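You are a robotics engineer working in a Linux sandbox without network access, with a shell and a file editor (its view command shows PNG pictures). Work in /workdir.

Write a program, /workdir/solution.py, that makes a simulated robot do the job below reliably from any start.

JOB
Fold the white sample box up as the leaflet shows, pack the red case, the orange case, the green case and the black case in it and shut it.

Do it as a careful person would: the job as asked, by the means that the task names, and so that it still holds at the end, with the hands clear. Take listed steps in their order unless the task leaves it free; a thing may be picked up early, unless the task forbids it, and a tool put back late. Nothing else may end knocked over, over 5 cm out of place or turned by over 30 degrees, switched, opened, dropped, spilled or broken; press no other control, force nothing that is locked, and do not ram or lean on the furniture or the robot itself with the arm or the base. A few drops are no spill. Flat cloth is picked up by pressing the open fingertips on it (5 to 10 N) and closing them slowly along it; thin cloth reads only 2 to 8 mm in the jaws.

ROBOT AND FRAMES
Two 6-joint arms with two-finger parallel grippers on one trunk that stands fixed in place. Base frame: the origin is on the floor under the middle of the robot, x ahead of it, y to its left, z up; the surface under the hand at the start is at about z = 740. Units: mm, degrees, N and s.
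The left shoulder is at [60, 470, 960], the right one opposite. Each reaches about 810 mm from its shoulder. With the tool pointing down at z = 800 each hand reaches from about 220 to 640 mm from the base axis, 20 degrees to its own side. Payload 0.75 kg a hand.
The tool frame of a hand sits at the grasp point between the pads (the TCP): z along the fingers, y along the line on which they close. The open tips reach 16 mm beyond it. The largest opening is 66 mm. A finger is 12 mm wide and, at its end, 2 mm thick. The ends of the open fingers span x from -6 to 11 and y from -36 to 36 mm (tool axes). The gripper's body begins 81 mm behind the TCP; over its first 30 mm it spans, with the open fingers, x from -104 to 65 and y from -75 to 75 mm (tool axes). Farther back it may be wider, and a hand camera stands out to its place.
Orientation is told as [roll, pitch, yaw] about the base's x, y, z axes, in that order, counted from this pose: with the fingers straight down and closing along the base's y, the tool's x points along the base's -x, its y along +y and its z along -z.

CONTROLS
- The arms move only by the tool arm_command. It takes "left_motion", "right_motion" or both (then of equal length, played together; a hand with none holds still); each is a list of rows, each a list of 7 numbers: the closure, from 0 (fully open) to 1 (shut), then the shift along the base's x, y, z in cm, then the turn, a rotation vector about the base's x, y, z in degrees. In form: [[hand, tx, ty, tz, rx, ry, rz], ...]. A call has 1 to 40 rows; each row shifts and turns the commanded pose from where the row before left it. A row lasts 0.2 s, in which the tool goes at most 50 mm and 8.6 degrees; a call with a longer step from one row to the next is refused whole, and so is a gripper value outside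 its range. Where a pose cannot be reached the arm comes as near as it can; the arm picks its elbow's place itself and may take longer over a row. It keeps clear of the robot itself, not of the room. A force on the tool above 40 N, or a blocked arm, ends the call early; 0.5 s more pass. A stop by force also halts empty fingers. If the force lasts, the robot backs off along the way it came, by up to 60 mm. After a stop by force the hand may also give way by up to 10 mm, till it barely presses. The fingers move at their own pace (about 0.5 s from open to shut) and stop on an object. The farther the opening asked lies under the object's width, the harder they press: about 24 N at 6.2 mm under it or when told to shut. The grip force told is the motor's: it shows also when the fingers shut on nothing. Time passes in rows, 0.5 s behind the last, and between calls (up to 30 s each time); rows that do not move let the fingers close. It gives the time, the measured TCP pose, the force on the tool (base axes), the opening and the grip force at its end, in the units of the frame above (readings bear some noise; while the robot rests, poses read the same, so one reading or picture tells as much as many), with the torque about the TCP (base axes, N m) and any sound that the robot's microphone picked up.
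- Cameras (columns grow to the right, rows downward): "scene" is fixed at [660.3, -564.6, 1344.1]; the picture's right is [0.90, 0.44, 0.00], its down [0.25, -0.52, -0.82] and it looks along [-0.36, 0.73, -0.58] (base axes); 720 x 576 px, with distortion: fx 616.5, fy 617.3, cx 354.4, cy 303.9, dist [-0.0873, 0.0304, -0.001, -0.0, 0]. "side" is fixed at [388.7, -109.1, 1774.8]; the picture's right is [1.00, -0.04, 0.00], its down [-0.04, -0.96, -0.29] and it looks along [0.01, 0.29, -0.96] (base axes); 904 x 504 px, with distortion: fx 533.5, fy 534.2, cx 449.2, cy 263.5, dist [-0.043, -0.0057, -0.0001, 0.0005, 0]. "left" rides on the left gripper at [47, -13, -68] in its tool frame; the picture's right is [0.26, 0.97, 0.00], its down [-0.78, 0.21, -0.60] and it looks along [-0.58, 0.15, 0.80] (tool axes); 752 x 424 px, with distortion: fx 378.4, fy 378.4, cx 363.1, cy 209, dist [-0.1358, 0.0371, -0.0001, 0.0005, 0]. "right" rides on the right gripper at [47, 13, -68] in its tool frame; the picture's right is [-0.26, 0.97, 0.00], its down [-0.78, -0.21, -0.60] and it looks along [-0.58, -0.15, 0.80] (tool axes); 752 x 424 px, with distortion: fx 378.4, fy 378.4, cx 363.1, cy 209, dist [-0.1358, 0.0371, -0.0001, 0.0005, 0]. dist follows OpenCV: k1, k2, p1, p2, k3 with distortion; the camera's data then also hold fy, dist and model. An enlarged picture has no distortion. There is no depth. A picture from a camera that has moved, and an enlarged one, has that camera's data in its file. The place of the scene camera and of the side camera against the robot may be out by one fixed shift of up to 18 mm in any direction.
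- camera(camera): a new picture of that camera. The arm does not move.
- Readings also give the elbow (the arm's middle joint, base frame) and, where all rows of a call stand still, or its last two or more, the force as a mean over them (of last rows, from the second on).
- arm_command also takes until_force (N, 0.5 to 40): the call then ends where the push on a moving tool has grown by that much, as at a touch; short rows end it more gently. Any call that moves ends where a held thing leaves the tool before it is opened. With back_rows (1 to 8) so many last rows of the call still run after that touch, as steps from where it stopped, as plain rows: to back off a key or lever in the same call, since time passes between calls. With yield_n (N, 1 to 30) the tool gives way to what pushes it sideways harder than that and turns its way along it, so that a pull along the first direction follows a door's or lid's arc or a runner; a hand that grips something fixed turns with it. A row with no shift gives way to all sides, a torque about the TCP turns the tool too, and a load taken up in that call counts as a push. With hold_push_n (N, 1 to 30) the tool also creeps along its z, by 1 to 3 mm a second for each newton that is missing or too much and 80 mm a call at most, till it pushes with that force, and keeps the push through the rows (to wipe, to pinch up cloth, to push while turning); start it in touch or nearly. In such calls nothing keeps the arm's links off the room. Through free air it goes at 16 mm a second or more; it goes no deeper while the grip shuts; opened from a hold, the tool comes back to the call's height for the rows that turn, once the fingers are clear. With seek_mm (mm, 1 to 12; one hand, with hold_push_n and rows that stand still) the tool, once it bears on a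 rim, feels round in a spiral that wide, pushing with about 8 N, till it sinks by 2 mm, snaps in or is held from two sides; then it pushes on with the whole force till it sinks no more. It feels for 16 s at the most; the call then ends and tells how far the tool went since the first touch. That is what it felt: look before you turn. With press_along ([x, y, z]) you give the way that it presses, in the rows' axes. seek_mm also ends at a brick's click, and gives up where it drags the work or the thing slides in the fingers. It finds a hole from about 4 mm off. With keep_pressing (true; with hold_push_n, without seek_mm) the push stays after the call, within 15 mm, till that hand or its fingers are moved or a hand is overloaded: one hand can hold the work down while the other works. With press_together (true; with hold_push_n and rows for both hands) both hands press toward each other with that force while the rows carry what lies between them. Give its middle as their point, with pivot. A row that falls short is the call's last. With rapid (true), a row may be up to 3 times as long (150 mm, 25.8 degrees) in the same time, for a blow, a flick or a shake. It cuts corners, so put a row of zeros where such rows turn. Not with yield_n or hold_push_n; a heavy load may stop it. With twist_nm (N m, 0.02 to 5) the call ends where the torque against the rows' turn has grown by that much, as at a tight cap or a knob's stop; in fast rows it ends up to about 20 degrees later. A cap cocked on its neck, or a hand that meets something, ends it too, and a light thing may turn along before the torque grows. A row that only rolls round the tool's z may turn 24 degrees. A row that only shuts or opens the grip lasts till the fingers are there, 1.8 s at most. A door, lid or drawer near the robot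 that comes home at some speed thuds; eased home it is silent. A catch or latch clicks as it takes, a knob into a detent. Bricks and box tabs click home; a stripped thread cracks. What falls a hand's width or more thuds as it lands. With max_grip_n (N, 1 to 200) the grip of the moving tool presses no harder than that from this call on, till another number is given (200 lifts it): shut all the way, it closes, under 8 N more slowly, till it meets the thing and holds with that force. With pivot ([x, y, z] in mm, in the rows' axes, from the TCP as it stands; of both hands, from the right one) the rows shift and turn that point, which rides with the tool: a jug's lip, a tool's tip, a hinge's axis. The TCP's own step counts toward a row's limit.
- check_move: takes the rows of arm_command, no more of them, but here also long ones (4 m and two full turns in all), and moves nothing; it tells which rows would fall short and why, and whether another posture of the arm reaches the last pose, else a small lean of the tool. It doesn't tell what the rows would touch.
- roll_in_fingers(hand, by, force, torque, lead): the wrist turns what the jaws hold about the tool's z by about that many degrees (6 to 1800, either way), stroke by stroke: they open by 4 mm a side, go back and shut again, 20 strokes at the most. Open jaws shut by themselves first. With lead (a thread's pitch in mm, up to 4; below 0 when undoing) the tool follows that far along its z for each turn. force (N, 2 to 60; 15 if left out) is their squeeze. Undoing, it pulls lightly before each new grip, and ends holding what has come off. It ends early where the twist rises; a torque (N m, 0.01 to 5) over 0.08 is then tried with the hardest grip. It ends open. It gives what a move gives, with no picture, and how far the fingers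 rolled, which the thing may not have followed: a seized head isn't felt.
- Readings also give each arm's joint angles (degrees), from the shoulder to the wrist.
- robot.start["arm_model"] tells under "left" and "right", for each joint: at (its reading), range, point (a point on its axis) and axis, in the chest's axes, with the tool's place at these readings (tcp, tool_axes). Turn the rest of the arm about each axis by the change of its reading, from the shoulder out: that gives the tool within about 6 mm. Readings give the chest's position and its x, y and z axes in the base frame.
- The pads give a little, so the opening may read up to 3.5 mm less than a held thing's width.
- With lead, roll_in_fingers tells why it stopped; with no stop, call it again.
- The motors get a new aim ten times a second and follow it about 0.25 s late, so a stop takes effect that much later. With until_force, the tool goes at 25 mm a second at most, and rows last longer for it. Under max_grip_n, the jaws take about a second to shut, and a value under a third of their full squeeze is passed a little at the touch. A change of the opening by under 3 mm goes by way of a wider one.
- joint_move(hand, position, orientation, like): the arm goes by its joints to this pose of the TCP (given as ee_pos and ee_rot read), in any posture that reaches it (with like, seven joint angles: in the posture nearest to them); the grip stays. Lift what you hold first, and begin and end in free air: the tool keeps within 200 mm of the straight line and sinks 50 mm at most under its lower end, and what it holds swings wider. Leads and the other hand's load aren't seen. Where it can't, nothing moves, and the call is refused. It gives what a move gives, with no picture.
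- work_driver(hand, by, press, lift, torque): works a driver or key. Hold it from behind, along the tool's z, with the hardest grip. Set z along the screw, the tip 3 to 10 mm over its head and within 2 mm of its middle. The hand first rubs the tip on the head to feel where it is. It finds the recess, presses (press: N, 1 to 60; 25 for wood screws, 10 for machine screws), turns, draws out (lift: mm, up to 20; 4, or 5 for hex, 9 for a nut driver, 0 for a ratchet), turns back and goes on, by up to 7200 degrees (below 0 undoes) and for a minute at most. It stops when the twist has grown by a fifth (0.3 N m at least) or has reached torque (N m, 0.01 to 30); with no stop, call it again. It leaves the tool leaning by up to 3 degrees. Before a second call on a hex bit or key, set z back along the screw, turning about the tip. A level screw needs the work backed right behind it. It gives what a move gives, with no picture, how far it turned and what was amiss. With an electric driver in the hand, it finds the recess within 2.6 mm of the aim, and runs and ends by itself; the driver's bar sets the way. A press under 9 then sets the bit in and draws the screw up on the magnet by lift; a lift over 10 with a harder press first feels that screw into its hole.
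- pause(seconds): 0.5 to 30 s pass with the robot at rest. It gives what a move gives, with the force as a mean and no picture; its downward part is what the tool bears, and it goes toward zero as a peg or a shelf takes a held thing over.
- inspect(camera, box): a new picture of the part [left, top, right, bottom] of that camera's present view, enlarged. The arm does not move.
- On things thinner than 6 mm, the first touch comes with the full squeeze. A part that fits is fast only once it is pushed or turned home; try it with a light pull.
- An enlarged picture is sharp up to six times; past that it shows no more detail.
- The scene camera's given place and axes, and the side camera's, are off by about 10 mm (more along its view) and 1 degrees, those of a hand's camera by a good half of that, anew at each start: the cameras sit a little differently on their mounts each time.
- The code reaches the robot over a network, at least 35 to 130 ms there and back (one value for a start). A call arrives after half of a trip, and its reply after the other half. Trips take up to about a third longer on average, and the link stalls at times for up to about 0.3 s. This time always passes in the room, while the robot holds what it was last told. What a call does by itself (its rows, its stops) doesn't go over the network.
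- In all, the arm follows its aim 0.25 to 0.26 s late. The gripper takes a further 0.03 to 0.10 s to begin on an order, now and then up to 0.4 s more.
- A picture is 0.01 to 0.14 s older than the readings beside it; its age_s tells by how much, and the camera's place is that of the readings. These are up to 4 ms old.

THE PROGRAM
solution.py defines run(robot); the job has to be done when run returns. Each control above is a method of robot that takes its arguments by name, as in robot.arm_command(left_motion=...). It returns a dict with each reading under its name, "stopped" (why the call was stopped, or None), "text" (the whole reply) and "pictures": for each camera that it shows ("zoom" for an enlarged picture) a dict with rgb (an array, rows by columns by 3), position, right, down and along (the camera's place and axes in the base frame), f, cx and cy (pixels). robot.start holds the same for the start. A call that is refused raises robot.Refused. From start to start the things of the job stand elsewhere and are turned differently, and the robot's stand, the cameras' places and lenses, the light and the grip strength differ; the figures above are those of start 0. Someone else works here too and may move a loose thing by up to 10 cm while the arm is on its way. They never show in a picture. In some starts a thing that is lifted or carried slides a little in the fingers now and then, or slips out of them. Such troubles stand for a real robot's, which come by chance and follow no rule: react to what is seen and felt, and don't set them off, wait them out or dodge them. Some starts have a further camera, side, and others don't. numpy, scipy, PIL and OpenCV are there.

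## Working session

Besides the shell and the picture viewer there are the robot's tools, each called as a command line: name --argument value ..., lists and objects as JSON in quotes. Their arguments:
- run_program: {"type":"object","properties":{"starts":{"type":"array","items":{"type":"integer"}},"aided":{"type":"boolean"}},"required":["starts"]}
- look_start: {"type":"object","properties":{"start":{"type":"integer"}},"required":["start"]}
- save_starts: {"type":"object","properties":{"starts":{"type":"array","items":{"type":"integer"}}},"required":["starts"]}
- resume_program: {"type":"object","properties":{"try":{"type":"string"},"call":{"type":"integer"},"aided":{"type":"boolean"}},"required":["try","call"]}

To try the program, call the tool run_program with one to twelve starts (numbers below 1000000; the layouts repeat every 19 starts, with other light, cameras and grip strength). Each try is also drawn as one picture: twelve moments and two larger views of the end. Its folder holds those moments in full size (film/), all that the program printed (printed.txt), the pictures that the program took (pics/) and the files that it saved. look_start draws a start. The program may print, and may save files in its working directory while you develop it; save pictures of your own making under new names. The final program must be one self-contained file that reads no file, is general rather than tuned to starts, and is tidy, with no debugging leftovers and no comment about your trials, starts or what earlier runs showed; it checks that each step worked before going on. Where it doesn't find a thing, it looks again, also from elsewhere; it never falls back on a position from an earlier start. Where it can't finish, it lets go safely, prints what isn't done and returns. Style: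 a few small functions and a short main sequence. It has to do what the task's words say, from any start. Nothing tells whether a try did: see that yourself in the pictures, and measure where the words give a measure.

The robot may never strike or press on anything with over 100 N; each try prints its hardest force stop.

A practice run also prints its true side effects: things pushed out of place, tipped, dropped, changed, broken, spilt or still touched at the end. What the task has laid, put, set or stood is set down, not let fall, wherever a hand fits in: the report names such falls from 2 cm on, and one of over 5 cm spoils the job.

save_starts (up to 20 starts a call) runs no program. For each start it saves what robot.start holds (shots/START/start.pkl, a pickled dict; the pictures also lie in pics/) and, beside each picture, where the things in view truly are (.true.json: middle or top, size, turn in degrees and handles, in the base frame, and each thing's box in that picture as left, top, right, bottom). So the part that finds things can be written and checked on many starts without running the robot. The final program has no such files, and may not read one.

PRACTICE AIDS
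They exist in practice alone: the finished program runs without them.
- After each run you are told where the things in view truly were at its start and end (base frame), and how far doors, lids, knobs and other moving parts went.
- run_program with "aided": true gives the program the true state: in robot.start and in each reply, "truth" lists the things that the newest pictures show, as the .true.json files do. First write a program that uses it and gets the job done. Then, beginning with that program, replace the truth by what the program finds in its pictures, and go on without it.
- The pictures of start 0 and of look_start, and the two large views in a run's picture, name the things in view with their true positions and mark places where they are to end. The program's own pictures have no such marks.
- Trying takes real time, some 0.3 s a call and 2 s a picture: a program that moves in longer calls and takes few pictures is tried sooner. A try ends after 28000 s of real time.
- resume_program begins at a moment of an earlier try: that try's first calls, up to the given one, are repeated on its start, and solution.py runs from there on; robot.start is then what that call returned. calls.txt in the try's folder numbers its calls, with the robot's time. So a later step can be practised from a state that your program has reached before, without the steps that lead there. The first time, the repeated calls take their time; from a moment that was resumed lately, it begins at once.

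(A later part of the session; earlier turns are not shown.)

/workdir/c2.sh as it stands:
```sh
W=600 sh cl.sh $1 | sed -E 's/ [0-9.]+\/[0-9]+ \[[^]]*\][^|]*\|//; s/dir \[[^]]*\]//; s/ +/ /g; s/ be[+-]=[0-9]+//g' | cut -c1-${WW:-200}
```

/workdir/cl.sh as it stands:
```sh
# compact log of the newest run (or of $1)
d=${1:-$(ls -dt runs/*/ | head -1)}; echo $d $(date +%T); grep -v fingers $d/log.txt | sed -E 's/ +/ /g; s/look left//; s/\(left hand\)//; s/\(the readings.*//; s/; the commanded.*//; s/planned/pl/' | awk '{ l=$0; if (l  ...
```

```bash
cd /workdir && for d in $(ls -dt runs/*/ | head -2); do sh c2.sh $d | tail -n +16 | cut -c1-170; done
```

```text
 drag [ 21.6 -35.2];[93 206s] T(391 228 742 y25 t0) s+=74 s-=77 fe+=68 fe-=-5 be-=-5
[100 225s] T(391 231 741 y25 t0) s+=73 s-=76 fe+=68 be-=-5
[102 229s] T(391 231 741 y25 t0) s+=73 s-=76 fe+=68 be-=-5
[109 255s] T(393 226 741 y20 t0) s+=73 s-=75 fe-=-5
[111 261s] T(393 226 741 y20 t0) s+=73 s-=75 fe-=-5
 LOST;[113 261s] T(393 226 741 y20 t0) s+=73 s-=75 fe-=-5
[120 290s] T(391 228 742 y21 t0) s+=73 s-=75 fe+=68 fe-=68
[122 295s] T(391 228 742 y21 t0) s+=73 s-=75 fe+=68 fe-=68
 LOST;[124 295s] T(391 228 742 y21 t0) s+=73 s-=75 fe+=68 fe-=68
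 !! stopped in row 9 : the held thing left the tool;[136 320s] T(382 246 742 y20 t0) s+=73 s-=75 fe+=67 fe-=68 F=-1 rim=1 in=14
[138 326s] T(382 246 742 y20 t0) s+=73 s-=75 fe+=67 fe-=68 F=-1 rim=1 in=14
[150 354s] T(378 253 742 y20 t0) s+=73 s-=75 fe+=67 fe-=68 rim=2 in=9
[160 378s] T(369 272 742 y20 t0) s+=73 s-=75 fe+=67 fe-=68 rim=2 in=28
[162 384s] T(369 272 742 y20 t0) s+=73 s-=75 fe+=67 fe-=68 rim=2 in=28
 drag [ 24.7 -45.6];[169 398s] T(392 228 741 y20 t0) s+=73 s-=75 fe+=67 fe-=68 rim=2
 !! stopped in row 10 : the held thing left the tool;[179 416s] T(378 252 742 y18 t0) s+=73 s-=75 fe+=67 fe-=68 rim=2 in=43
[181 421s] T(378 252 742 y18 t0) s+=73 s-=75 fe+=67 fe-=68 rim=2 in=43
[188 441s] T(377 263 742 y19 t0) s+=72 s-=74 fe+=68 fe-=68 rim=4 in=78
 drag [ 13.7 -35.9];[195 453s] T(390 226 742 y18 t0) s+=72 s-=74 fe+=68 fe-=68
 sweep 24.1 2.7 17.0 d -51;[203 482s] T(387 229 742 y18 t0) s+=65 s-=65 fe+=68 fe-=68 rim=15 in=149
[205 486s] T(387 229 742 y18 t0) s+=65 s-=65 fe+=68 fe-=68 rim=15 in=149
[205 486s] DONE crease T(387 229 742 y18 t0) s+=65 s-=65 fe+=68 fe-=68 rim=15 in=149
[215 510s] T(383 248 742 y17 t0) s+=60 s-=61 fe+=68 fe-=68 F=22 rim=10 in=93
[217 516s] T(383 248 742 y17 t0) s+=60 s-=61 fe+=68 fe-=68 F=22 rim=10 in=93
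 !! stopped in row 10 : the held thing left the tool;[227 539s] T(369 269 742 y17 t0) s+=68 s-=69 fe+=68 fe-=68 F=24 rim=10 in=93
[229 544s] T(369 269 742 y17 t0) s+=68 s-=69 fe+=68 fe-=68 F=24 rim=10 in=93
 drag [ 21.2 -42.1];[236 558s] T(389 249 741 y20 t0) s+=68 s-=69 fe+=68 fe-=68 F=24 rim=10 in=92
 !! stopped in row 24 : the held thing left the tool;[244 576s] T(381 265 742 y19 t0) s+=72 s-=73 fe+=69 fe-=70 F=44 rim=9 in=77
[244 576s] DONE front T(381 265 742 y19 t0) s+=72 s-=73 fe+=69 fe-=70 F=44 rim=9 in=77
 drag [-20.8 -2.2];[251 587s] T(362 269 741 y18 t0) s+=72 s-=73 fe+=68 fe-=68 F=38 rim=10 in=88
 est [71.4 71.3 68.4 69.8 68.3 68.4 42.6 63.2 24.7 -0.2 0.1 0. 0.1 0. ]; p2 left tip [-30.3 -90.2 25.6] goalerr [-30.3 -5.4 -23.9] f [ 13.2 -16.6 -1.8] w 40.7 0.2;[257 59
 p4 left tip [-31.2 -71.7 13. ] goalerr [-31.2 -6.6 -24.7] f [ 11.9 -13.5 -5.2] w 35.9 0.1;[259 598s] snap p4 T(352 312 748 y14 t5) s+=78 s-=79 fe+=72 fe-=72 F=6 rim=11 i
 p6 left tip [-29.9 -68.3 8.4] goalerr [-29.9 -7. -20.3] f [ 10.3 -12. -2.1] w 30.9 0.5;[261 601s] snap p6 T(351 314 747 y14 t5) s+=77 s-=78 fe+=78 fe-=78 F=5 rim=11 in=1
 p8 left tip [-27.5 -69.1 5.6] goalerr [-27.5 -8.2 -16.1] f [ 8.2 -9.7 1.5] w 22.5 0.4;[263 603s] snap p8 T(350 316 747 y14 t4) s+=77 s-=78 fe+=80 fe-=80 F=4 rim=11 in=14
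 p10 left tip [-24.1 -72.3 3.7] goalerr [-24.1 -8.2 -14.1] f [ 8.7 -7.5 -1.1] w 13.6 0.0;[265 604s] snap p10 T(347 320 742 y16 t0) s+=76 s-=77 fe+=69 fe-=69 F=8 rim=8 in=
 p12 left tip [-24.5 -72.6 -0.8] goalerr [-24.5 -6.9 -14.9] f [ 6.6 -6.6 -1.5] w 0.0 22.3;[267 605s] snap p12 T(347 321 742 y16 t0) s+=76 s-=77 fe+=68 fe-=68 F=19 rim=8 i
[270 608s] snap r T(337 343 742 y14 t0) s+=76 s-=77 fe+=68 fe-=68 F=19 rim=9 in=93
[270 608s] DONE roll T(337 343 742 y14 t0) s+=76 s-=77 fe+=68 fe-=68 F=19 rim=9 in=93
[273 610s] pic end T(337 343 742 y14 t0) s+=76 s-=77 fe+=68 fe-=68 F=19 rim=9 in=93
 case [480. -24.] (20.0, 20, np.float64(37.0)) (10.0, 10, np.float64(127.0));[277 618s] look right T(337 343 742 y14 t0) s+=76 s-=77 fe+=68 fe-=68 F=19 rim=9 in=93
[279 621s] look right T(337 343 742 y14 t0) s+=76 s-=77 fe+=68 fe-=68 F=19 rim=9 in=93
 [-0.4 -0. 0.1 1.9 -1. -3.3 0. 0. 0.2 -0.8 -0.5 2.1 2.9 -0.4 0. 0. 0.2]; grip 44.9 28.9; put 44.9 28.3 [ 2.1 -0.3 2. ]; case [442.7 13.7] (5.0, 5, np.float64(40.0)) (10.0
[318 679s] T(405 106 742 y36 t0) s+=76 s-=63 fe+=68 fe-=53 F=19 rim=8 in=80
 LOST;[320 679s] T(405 106 742 y36 t0) s+=76 s-=63 fe+=68 fe-=53 F=19 rim=8 in=80
[320 679s] DONE move T(405 106 742 y36 t0) s+=76 s-=63 fe+=68 fe-=53 F=19 rim=8 in=80
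 !! stopped in row 4 : the force on the tool passed its limit at 44 N ; FAIL the left arm was stopped in row 4 : the force on the tool passed its limit at 44 N ;[326 690s
 !! stopped in row 1 : the force on the tool passed its limit at 55 N ; FAIL the left arm was stopped in row 1 : the force on the tool passed its limit at 55 N ;[333 702s
 !! stopped in row 1 : the force on the tool passed its limit at 54 N ; FAIL the left arm was stopped in row 1 : the force on the tool passed its limit at 54 N ;[340 713s
 !! stopped in row 3 : the force on the tool passed its limit at 47 N ; FAIL the left arm was stopped in row 3 : the force on the tool passed its limit at 47 N ;[345 722s
 !! stopped in row 3 : the force on the tool passed its limit at 43 N ; FAIL the left arm was stopped in row 3 : the force on the tool passed its limit at 43 N ;[351 733s
 !! stopped in row 1 : the force on the tool passed its limit at 56 N ; FAIL the left arm was stopped in row 1 : the force on the tool passed its limit at 56 N ;[357 744s
 !! stopped in row 3 : the force on the tool passed its limit at 47 N ; FAIL the left arm was stopped in row 3 : the force on the tool passed its limit at 47 N ;[363 754s
 !! stopped in row 1 : the force on the tool passed its limit at 57 N ; FAIL the left arm was stopped in row 1 : the force on the tool passed its limit at 57 N ;[370 765s
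[380 788s] T(413 111 742 y37 t0) s+=76 fe+=68 w-=1
 !! stopped in row 7 : the force on the tool passed its limit at 48 N ; FAIL the left arm was stopped in row 7 : the force on the tool passed its limit at 48 N ;[390 801s
 !! stopped in row 1 : the force on the tool passed its limit at 40 N ; FAIL the left arm was stopped in row 1 : the force on the tool passed its limit at 40 N ;[397 815s
 !! stopped in row 1 : the force on the tool passed its limit at 40 N ; FAIL the left arm was stopped in row 1 : the force on the tool passed its limit at 40 N ;[403 824s
 !! stopped in row 8 : the force on the tool passed its limit at 43 N ; FAIL the left arm was stopped in row 8 : the force on the tool passed its limit at 43 N ;[412 844s
 !! stopped in row 2 : the force on the tool passed its limit at 47 N ; FAIL the left arm was stopped in row 2 : the force on the tool passed its limit at 47 N ;[419 857s
 !! stopped in row 7 : the force on the tool passed its limit at 40 N ; FAIL the left arm was stopped in row 7 : the force on the tool passed its limit at 40 N ;[428 874s
 !! stopped in row 22 : the force on the tool passed its limit at 46 N ; FAIL the left arm was stopped in row 22 : the force on the tool passed its limit at 46 N ; !! sto
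[440 900s] look right T(392 88 742 y45 t0) s+=76 s-=63 fe+=68 fe-=54 F=23 rim=8 in=80 w+=71
[442 904s] look right T(392 88 742 y45 t0) s+=76 s-=63 fe-=54 F=23 in=80 bk=-1 w-=1
[444 907s] look right T(392 88 742 y45 t0) s-=63 fe+=68 fe-=54 F=23 rim=8 in=80 bk=-1 w+=71
 [-1. -0.2 0.2 1.8 -1.2 -3.2 0. 0. 3.2 3.5 0.7 1.9 2.9 -0.5 0. 0.1 0.1]; anchor right tip [-35. -26.2 3.7] goalerr [ -5. -2.2 -14.8] f [0. 0.5 6.3] w 20.0 0.0;[452 922s] 
[455 928s] snap l90 T(392 87 741 y45 t0) s+=76 s-=63 fe+=68 fe-=54 F=23 rim=8 in=80
[457 929s] snap l115 T(392 87 741 y45 t0) s+=76 s-=63 fe+=68 fe-=54 F=23 rim=8 in=80
 lid45 left tip [ 7.5 -34.3 134.8] goalerr [ 7.5 -6.1 9. ] f [-1.3 -0.8 5.5] w 59.8 0.0;[462 938s] snap l135 T(391 87 742 y45 t0) s+=76 s-=63 fe+=68 fe-=54 F=23 rim=8 in=
 lid60 left tip [ 10.4 -44.8 117.1] goalerr [10.4 -5.6 11.6] f [ 1.8 -0.5 5.6] w 59.8 0.1;[464 939s] snap l150 T(391 87 742 y45 t0) s+=76 s-=63 fe+=68 fe-=54 F=23 rim=8 i
 lid72 left tip [ 9.9 -46.1 92.4] goalerr [ 9.9 -1.2 5.8] f [-7.6 6.3 5.2] w 59.8 0.1;[466 941s] snap l162 T(391 87 742 y45 t0) s+=76 s-=63 fe+=68 fe-=54 F=23 rim=8 in=80
 lid82 left tip [ 10.5 -47.7 76.8] goalerr [10.5 -0.7 6. ] f [-9.9 7.7 4.2] w 59.8 0.0;[468 942s] snap l172 T(391 87 742 y45 t0) s+=76 s-=63 fe+=68 fe-=54 F=23 rim=8 in=8
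 lid91 left tip [ 12.3 -49.4 63.1] goalerr [12.3 -1.2 6.4] f [-6.7 8.6 4.5] w 59.8 0.2;[470 943s] snap l181 T(391 87 742 y45 t0) s+=76 s-=63 fe+=68 fe-=54 F=23 rim=8 in=8
[473 948s] snap lp T(391 87 742 y45 t0) s+=76 s-=63 fe+=68 fe-=54 F=23 rim=8 in=80
[475 950s] snap lr T(391 87 742 y45 t0) s+=76 s-=63 fe+=68 fe-=54 F=23 rim=8 in=80
[477 960s] snap lr2 T(391 87 742 y45 t0) s+=76 s-=63 fe+=68 fe-=54 F=23 rim=8 in=80
[477 960s] DONE lid T(391 87 742 y45 t0) s+=76 s-=63 fe+=68 fe-=54 F=23 rim=8 in=80
 drag [-23.3 1.2];[92 182s] T(397 223 741 y30 t0) s+=73 s-=76 fe-=-6 be-=-6
[99 204s] T(393 228 742 y30 t0) s+=72 s-=76 fe+=68 fe-=-6 be-=-6
[106 225s] T(393 231 741 y31 t0) s+=72 s-=76 fe+=68 be-=-6
[113 250s] T(393 211 741 y18 t0) s+=72 s-=75 fe-=-6
[115 254s] T(393 211 741 y18 t0) s+=72 s-=75 fe-=-6
 LOST;[117 254s] T(393 211 741 y18 t0) s+=72 s-=75 fe-=-6
[124 278s] T(389 217 741 y18 t0) s+=72 s-=75 fe+=67 fe-=70
[126 283s] T(389 217 741 y18 t0) s+=72 s-=75 fe+=67 fe-=70
 LOST;[128 283s] T(389 217 741 y18 t0) s+=72 s-=75 fe+=67 fe-=70
 !! stopped in row 9 : the held thing left the tool;[139 306s] T(381 233 742 y17 t0) s+=72 s-=75 fe+=67 fe-=69 rim=10 in=-1
[149 328s] T(380 236 742 y17 t0) s+=72 s-=75 fe+=67 fe-=69 rim=26 in=-1
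[157 346s] T(379 240 742 y17 t0) s+=72 s-=75 fe+=67 fe-=69 rim=43 in=1
[164 363s] T(379 244 742 y17 t0) s+=71 s-=75 fe+=68 fe-=70 rim=78 in=2
 sweep 24.5 0.9 19.0 d -51;[172 392s] T(374 251 742 y17 t0) s+=70 s-=74 fe+=68 fe-=69 F=1 rim=94 in=2
[172 392s] DONE crease T(374 251 742 y17 t0) s+=70 s-=74 fe+=68 fe-=69 F=1 rim=94 in=2
 !! stopped in row 15 : the held thing left the tool;[182 412s] T(370 267 742 y17 t0) s+=70 s-=74 fe+=68 fe-=70 F=27 rim=95
[184 417s] T(370 267 742 y17 t0) s+=70 s-=74 fe+=68 fe-=70 F=27 rim=95
 drag [ 23.8 -42. ];[191 430s] T(392 226 741 y17 t0) s+=70 s-=74 fe+=68 fe-=69 F=26 rim=94
 !! stopped in row 20 : the held thing left the tool;[199 446s] T(388 237 742 y16 t0) s+=74 s-=77 fe+=71 fe-=74 F=45 rim=77
[201 450s] T(388 237 742 y16 t0) s+=74 s-=77 fe+=71 fe-=74 F=45 rim=77
[208 482s] T(383 244 742 y16 t0) s+=70 s-=70 fe+=87 fe-=87 F=60 rim=77 in=-1
[208 482s] DONE front T(383 244 742 y16 t0) s+=70 s-=70 fe+=87 fe-=87 F=60 rim=77 in=-1
 drag [-17.9 4.9];[215 493s] T(365 248 741 y17 t0) s+=70 s-=70 fe+=86 fe-=86 F=55 rim=77 in=-1
 est [69.9 70.5 66.7 74.5 67.3 66.3 54. 83.6 -6. -0.1 -0.1 0. 0.1 0. ]; p2 left tip [ 2.6 -74.2 38.9] goalerr [ 2.6 3.8 -12.6] f [ 12.8 -13. 4.1] w 41.0 1.7;[220 500s] sn
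 p4 left tip [ 1.7 -62.8 35.7] goalerr [ 1.7 1.6 -3.7] f [ 10.1 -12.3 10.8] w 39.5 1.3;[222 502s] snap p4 T(365 248 741 y16 t0) s+=87 s-=87 fe+=131 fe-=129 F=74 rim=100 i
 p6 left tip [ 2.3 -60.8 37.6] goalerr [ 2.3 -1. 9. ] f [ 3.2 -4.8 27.5] w 36.3 8.7;[224 503s] snap p6 T(366 248 741 y16 t0) s+=89 s-=89 fe+=133 fe-=131 F=76 rim=99 in=4
 !! stopped in row 6 : the force on the tool passed its limit at 49 N ; STAGE FAILED roll }') <run_path>.Failed: the left arm was stopped in row 6 : the force on the tool
 case [413. -58.] (20.0, 20, np.float64(-4.000000000000007)) (0.0, 0, np.float64(176.0));[234 514s] look right T(360 269 741 y16 t0) s+=76 fe+=92 fe-=89 rim=93 in=1
[236 517s] look right T(360 269 741 y16 t0) s+=76 fe+=92 fe-=89 F=58 rim=93 in=1
[238 521s] look right T(360 269 741 y16 t0) s+=76 s-=78 fe+=92 fe-=89 in=1
 [-0.1 -0.3 0.5 -1.6 1.8 1.3 -0. 0.1 1.4 2.5 -0.7 -7.5 2.3 14.8 -0.3 -0.3 -0.2]; grip 45.1 29.9; STAGE FAILED pack File "solution.py", line 253, in run raise Failed(f'the
[255 546s] DONE move T(500 52 742 y23 t0) s+=76 s-=79 fe+=91 fe-=86 F=58 rim=92 in=1
 !! stopped in row 11 : the force on the tool passed its limit at 43 N ; FAIL the left arm was stopped in row 11 : the force on the tool passed its limit at 43 N ;[258 55
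[260 558s] T(520 243 751 y57 t5) s-=61 fe-=88 bk=3 lid=1 w-=1
[262 573s] T(520 243 751 y57 t5) s-=61 fe-=88 rim=85 bk=3 lid=1 w-=1
 LOST;[264 573s] T(520 243 751 y57 t5) s-=61 fe-=88 rim=85 bk=3 lid=1 w-=1
[274 602s] T(509 247 742 y56 t0) s+=74 s-=61 fe-=88 w-=1
 !! stopped in row 3 : the force on the tool passed its limit at 40 N ; FAIL the left arm was stopped in row 3 : the force on the tool passed its limit at 40 N ;[278 607s
 !! stopped in row 3 : the force on the tool passed its limit at 40 N ; FAIL the left arm was stopped in row 3 : the force on the tool passed its limit at 40 N ;[284 615s
 !! stopped in row 3 : the force on the tool passed its limit at 49 N ; FAIL the left arm was stopped in row 3 : the force on the tool passed its limit at 49 N ;[290 623s
 !! stopped in row 3 : the force on the tool passed its limit at 43 N ; FAIL the left arm was stopped in row 3 : the force on the tool passed its limit at 43 N ;[295 632s
 !! stopped in row 3 : the force on the tool passed its limit at 50 N ; FAIL the left arm was stopped in row 3 : the force on the tool passed its limit at 50 N ;[301 642s
 !! stopped in row 1 : the force on the tool passed its limit at 47 N ; FAIL the left arm was stopped in row 1 : the force on the tool passed its limit at 47 N ;[307 652s
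[319 679s] T(510 248 742 y55 t0) s+=74 fe+=86 w+=3 w-=1
 !! stopped in row 1 : the force on the tool passed its limit at 40 N ; FAIL the left arm was stopped in row 1 : the force on the tool passed its limit at 40 N ;[327 689s
[337 715s] T(512 243 742 y56 t0) s+=73 fe+=86 w+=25 w-=1
 !! stopped in row 15 : the force on the tool passed its limit at 40 N ; FAIL the left arm was stopped in row 15 : the force on the tool passed its limit at 40 N ;[346 73
[355 757s] T(517 211 742 y57 t0) s+=73 s-=62 w+=36 w-=1 flap=1
[362 777s] T(522 199 742 y58 t0) s+=73 s-=62 w+=80 w-=1 flap=1
 sweep 14.2 0.1 27.0 d -39;[369 796s] T(525 195 742 y58 t0) s+=73 s-=62 w+=87 w-=1 flap=1
[378 816s] T(517 192 742 y59 t0) s+=73 s-=62 fe-=88 w+=87 w-=4 flap=1
[389 836s] T(512 193 742 y58 t0) s+=73 s-=62 fe-=88 w+=87 w-=36 flap=1
[396 854s] T(512 194 742 y58 t0) s+=73 s-=62 fe-=88 w+=87 w-=78 flap=1
 sweep 14.1 0.1 27.0 d -39;[403 874s] T(513 198 742 y58 t0) s+=73 s-=62 fe-=88 w+=87 w-=85 flap=1
 sweep 14.2 0.0 23.0 d -39;[410 891s] T(516 201 742 y58 t0) s+=73 s-=62 fe-=88 w+=86 w-=87 flap=1
[410 891s] DONE parts T(516 201 742 y58 t0) s+=73 s-=62 fe-=88 w+=86 w-=87 flap=1
[413 897s] look right T(516 201 742 y58 t0) s+=73 s-=62 w+=86 w-=87 flap=1
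[415 900s] look right T(516 201 742 y58 t0) s-=62 fe-=88 rim=85 w+=86 w-=87 flap=1
[417 904s] look right T(516 201 742 y58 t0) s-=62 fe-=88 w+=86 w-=87 flap=1
 [ 0. -0.7 0.1 -1.5 2.1 1.3 0. 0.1 3.6 2.6 -2.1 -7.4 2.1 14.7 -0.4 -0.3 -0.2]; STAGE FAILED lid File "solution.py", line 253, in run raise Failed(f'the {self.side} arm ca
```

```bash
cd /workdir && grep -E "^\[(113|115|124|126) " runs/061_start18/log.txt | cut -c1-130; grep -E "^\[(136|138|215|217) " runs/061_start10/log.txt | cut -c1-150; sed -n '250,259p' runs/061_start18/calls.txt | cut -c1-160; python3 -c "
import cv2,numpy as np
f=['runs/061_start18/dbg/113_left.jpg','runs/061_start18/dbg/124_left.jpg','runs/061_start10/dbg/215_left.jpg','runs/061_start10/dbg/251_left.jpg','runs/061_start18/dbg/255_left.jpg','runs/061_start18/dbg/258_left.jpg']
I=[cv2.resize(cv2.imread(x),(752,424)) for x in f]
cv2.imwrite('v/m.png',np.vstack([np.hstack(I[:2]),np.hstack(I[2:4]),np.hstack(I[4:])]))"
```

```text
[113 250s] look left 0.29/442 [393.3 214.7  18.8] s+=72 s-=75 fe+=68 fe-=-5 be+=69 be-=-1 | T(393 211 741 y18 t0) s+=72 s-=75 fe-=
[115 254s] look left 0.26/450 [394.  214.7  18.7] s+=72 s-=76 fe+=67 fe-=-5 be+=69 be-=5 | T(393 211 741 y18 t0) s+=72 s-=75 fe-=-
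[115 254s] LOST
[124 278s] look left 0.42/283 [388.3 218.   17.6] s+=71 s-=75 fe+=67 fe-=69 be+=68 be-=67 | T(389 217 741 y18 t0) s+=72 s-=75 fe+=
[126 283s] look left 0.50/423 [388.3 217.5  18. ] s+=71 s-=76 fe+=67 fe-=69 be+=69 be-=66 | T(389 217 741 y18 t0) s+=72 s-=75 fe+=
[126 283s] LOST
[136 320s] look left 0.20/110 [387.4 231.1  20.6] s+=73 s-=76 fe+=68 fe-=68 be+=71 be-=68 rim=14 in=3 | T(382 246 742 y20 t0) s+=73 s-=75 fe+=67 fe-=6
[138 326s] look left 0.89/206 [382.6 244.9  20.5] s+=73 s-=76 fe+=67 fe-=68 be+=71 be-=68 rim=15 in=-2 | T(382 246 742 y20 t0) s+=73 s-=75 fe+=67 fe-=
[215 510s] look left 0.39/137 [393.3 228.6  17.1] s+=65 s-=73 fe+=66 fe-=65 be+=69 be-=68 F=31 rim=80 in=31 | T(383 248 742 y17 t0) s+=60 s-=61 fe+=68
[217 516s] look left 0.81/294 [387.2 246.   17.4] s+=61 s-=69 fe+=68 fe-=64 be+=70 be-=68 F=15 rim=74 in=32 | T(383 248 742 y17 t0) s+=60 s-=61 fe+=68
250 539.4 s arm_command
251 542.5 s arm_command
252 543.8 s arm_command
253 544.6 s arm_command
254 545.8 s arm_command
255 545.9 s camera
256 550.2 s arm_command
257 551.3 s arm_command
258 551.4 s camera
259 558.5 s arm_command
```

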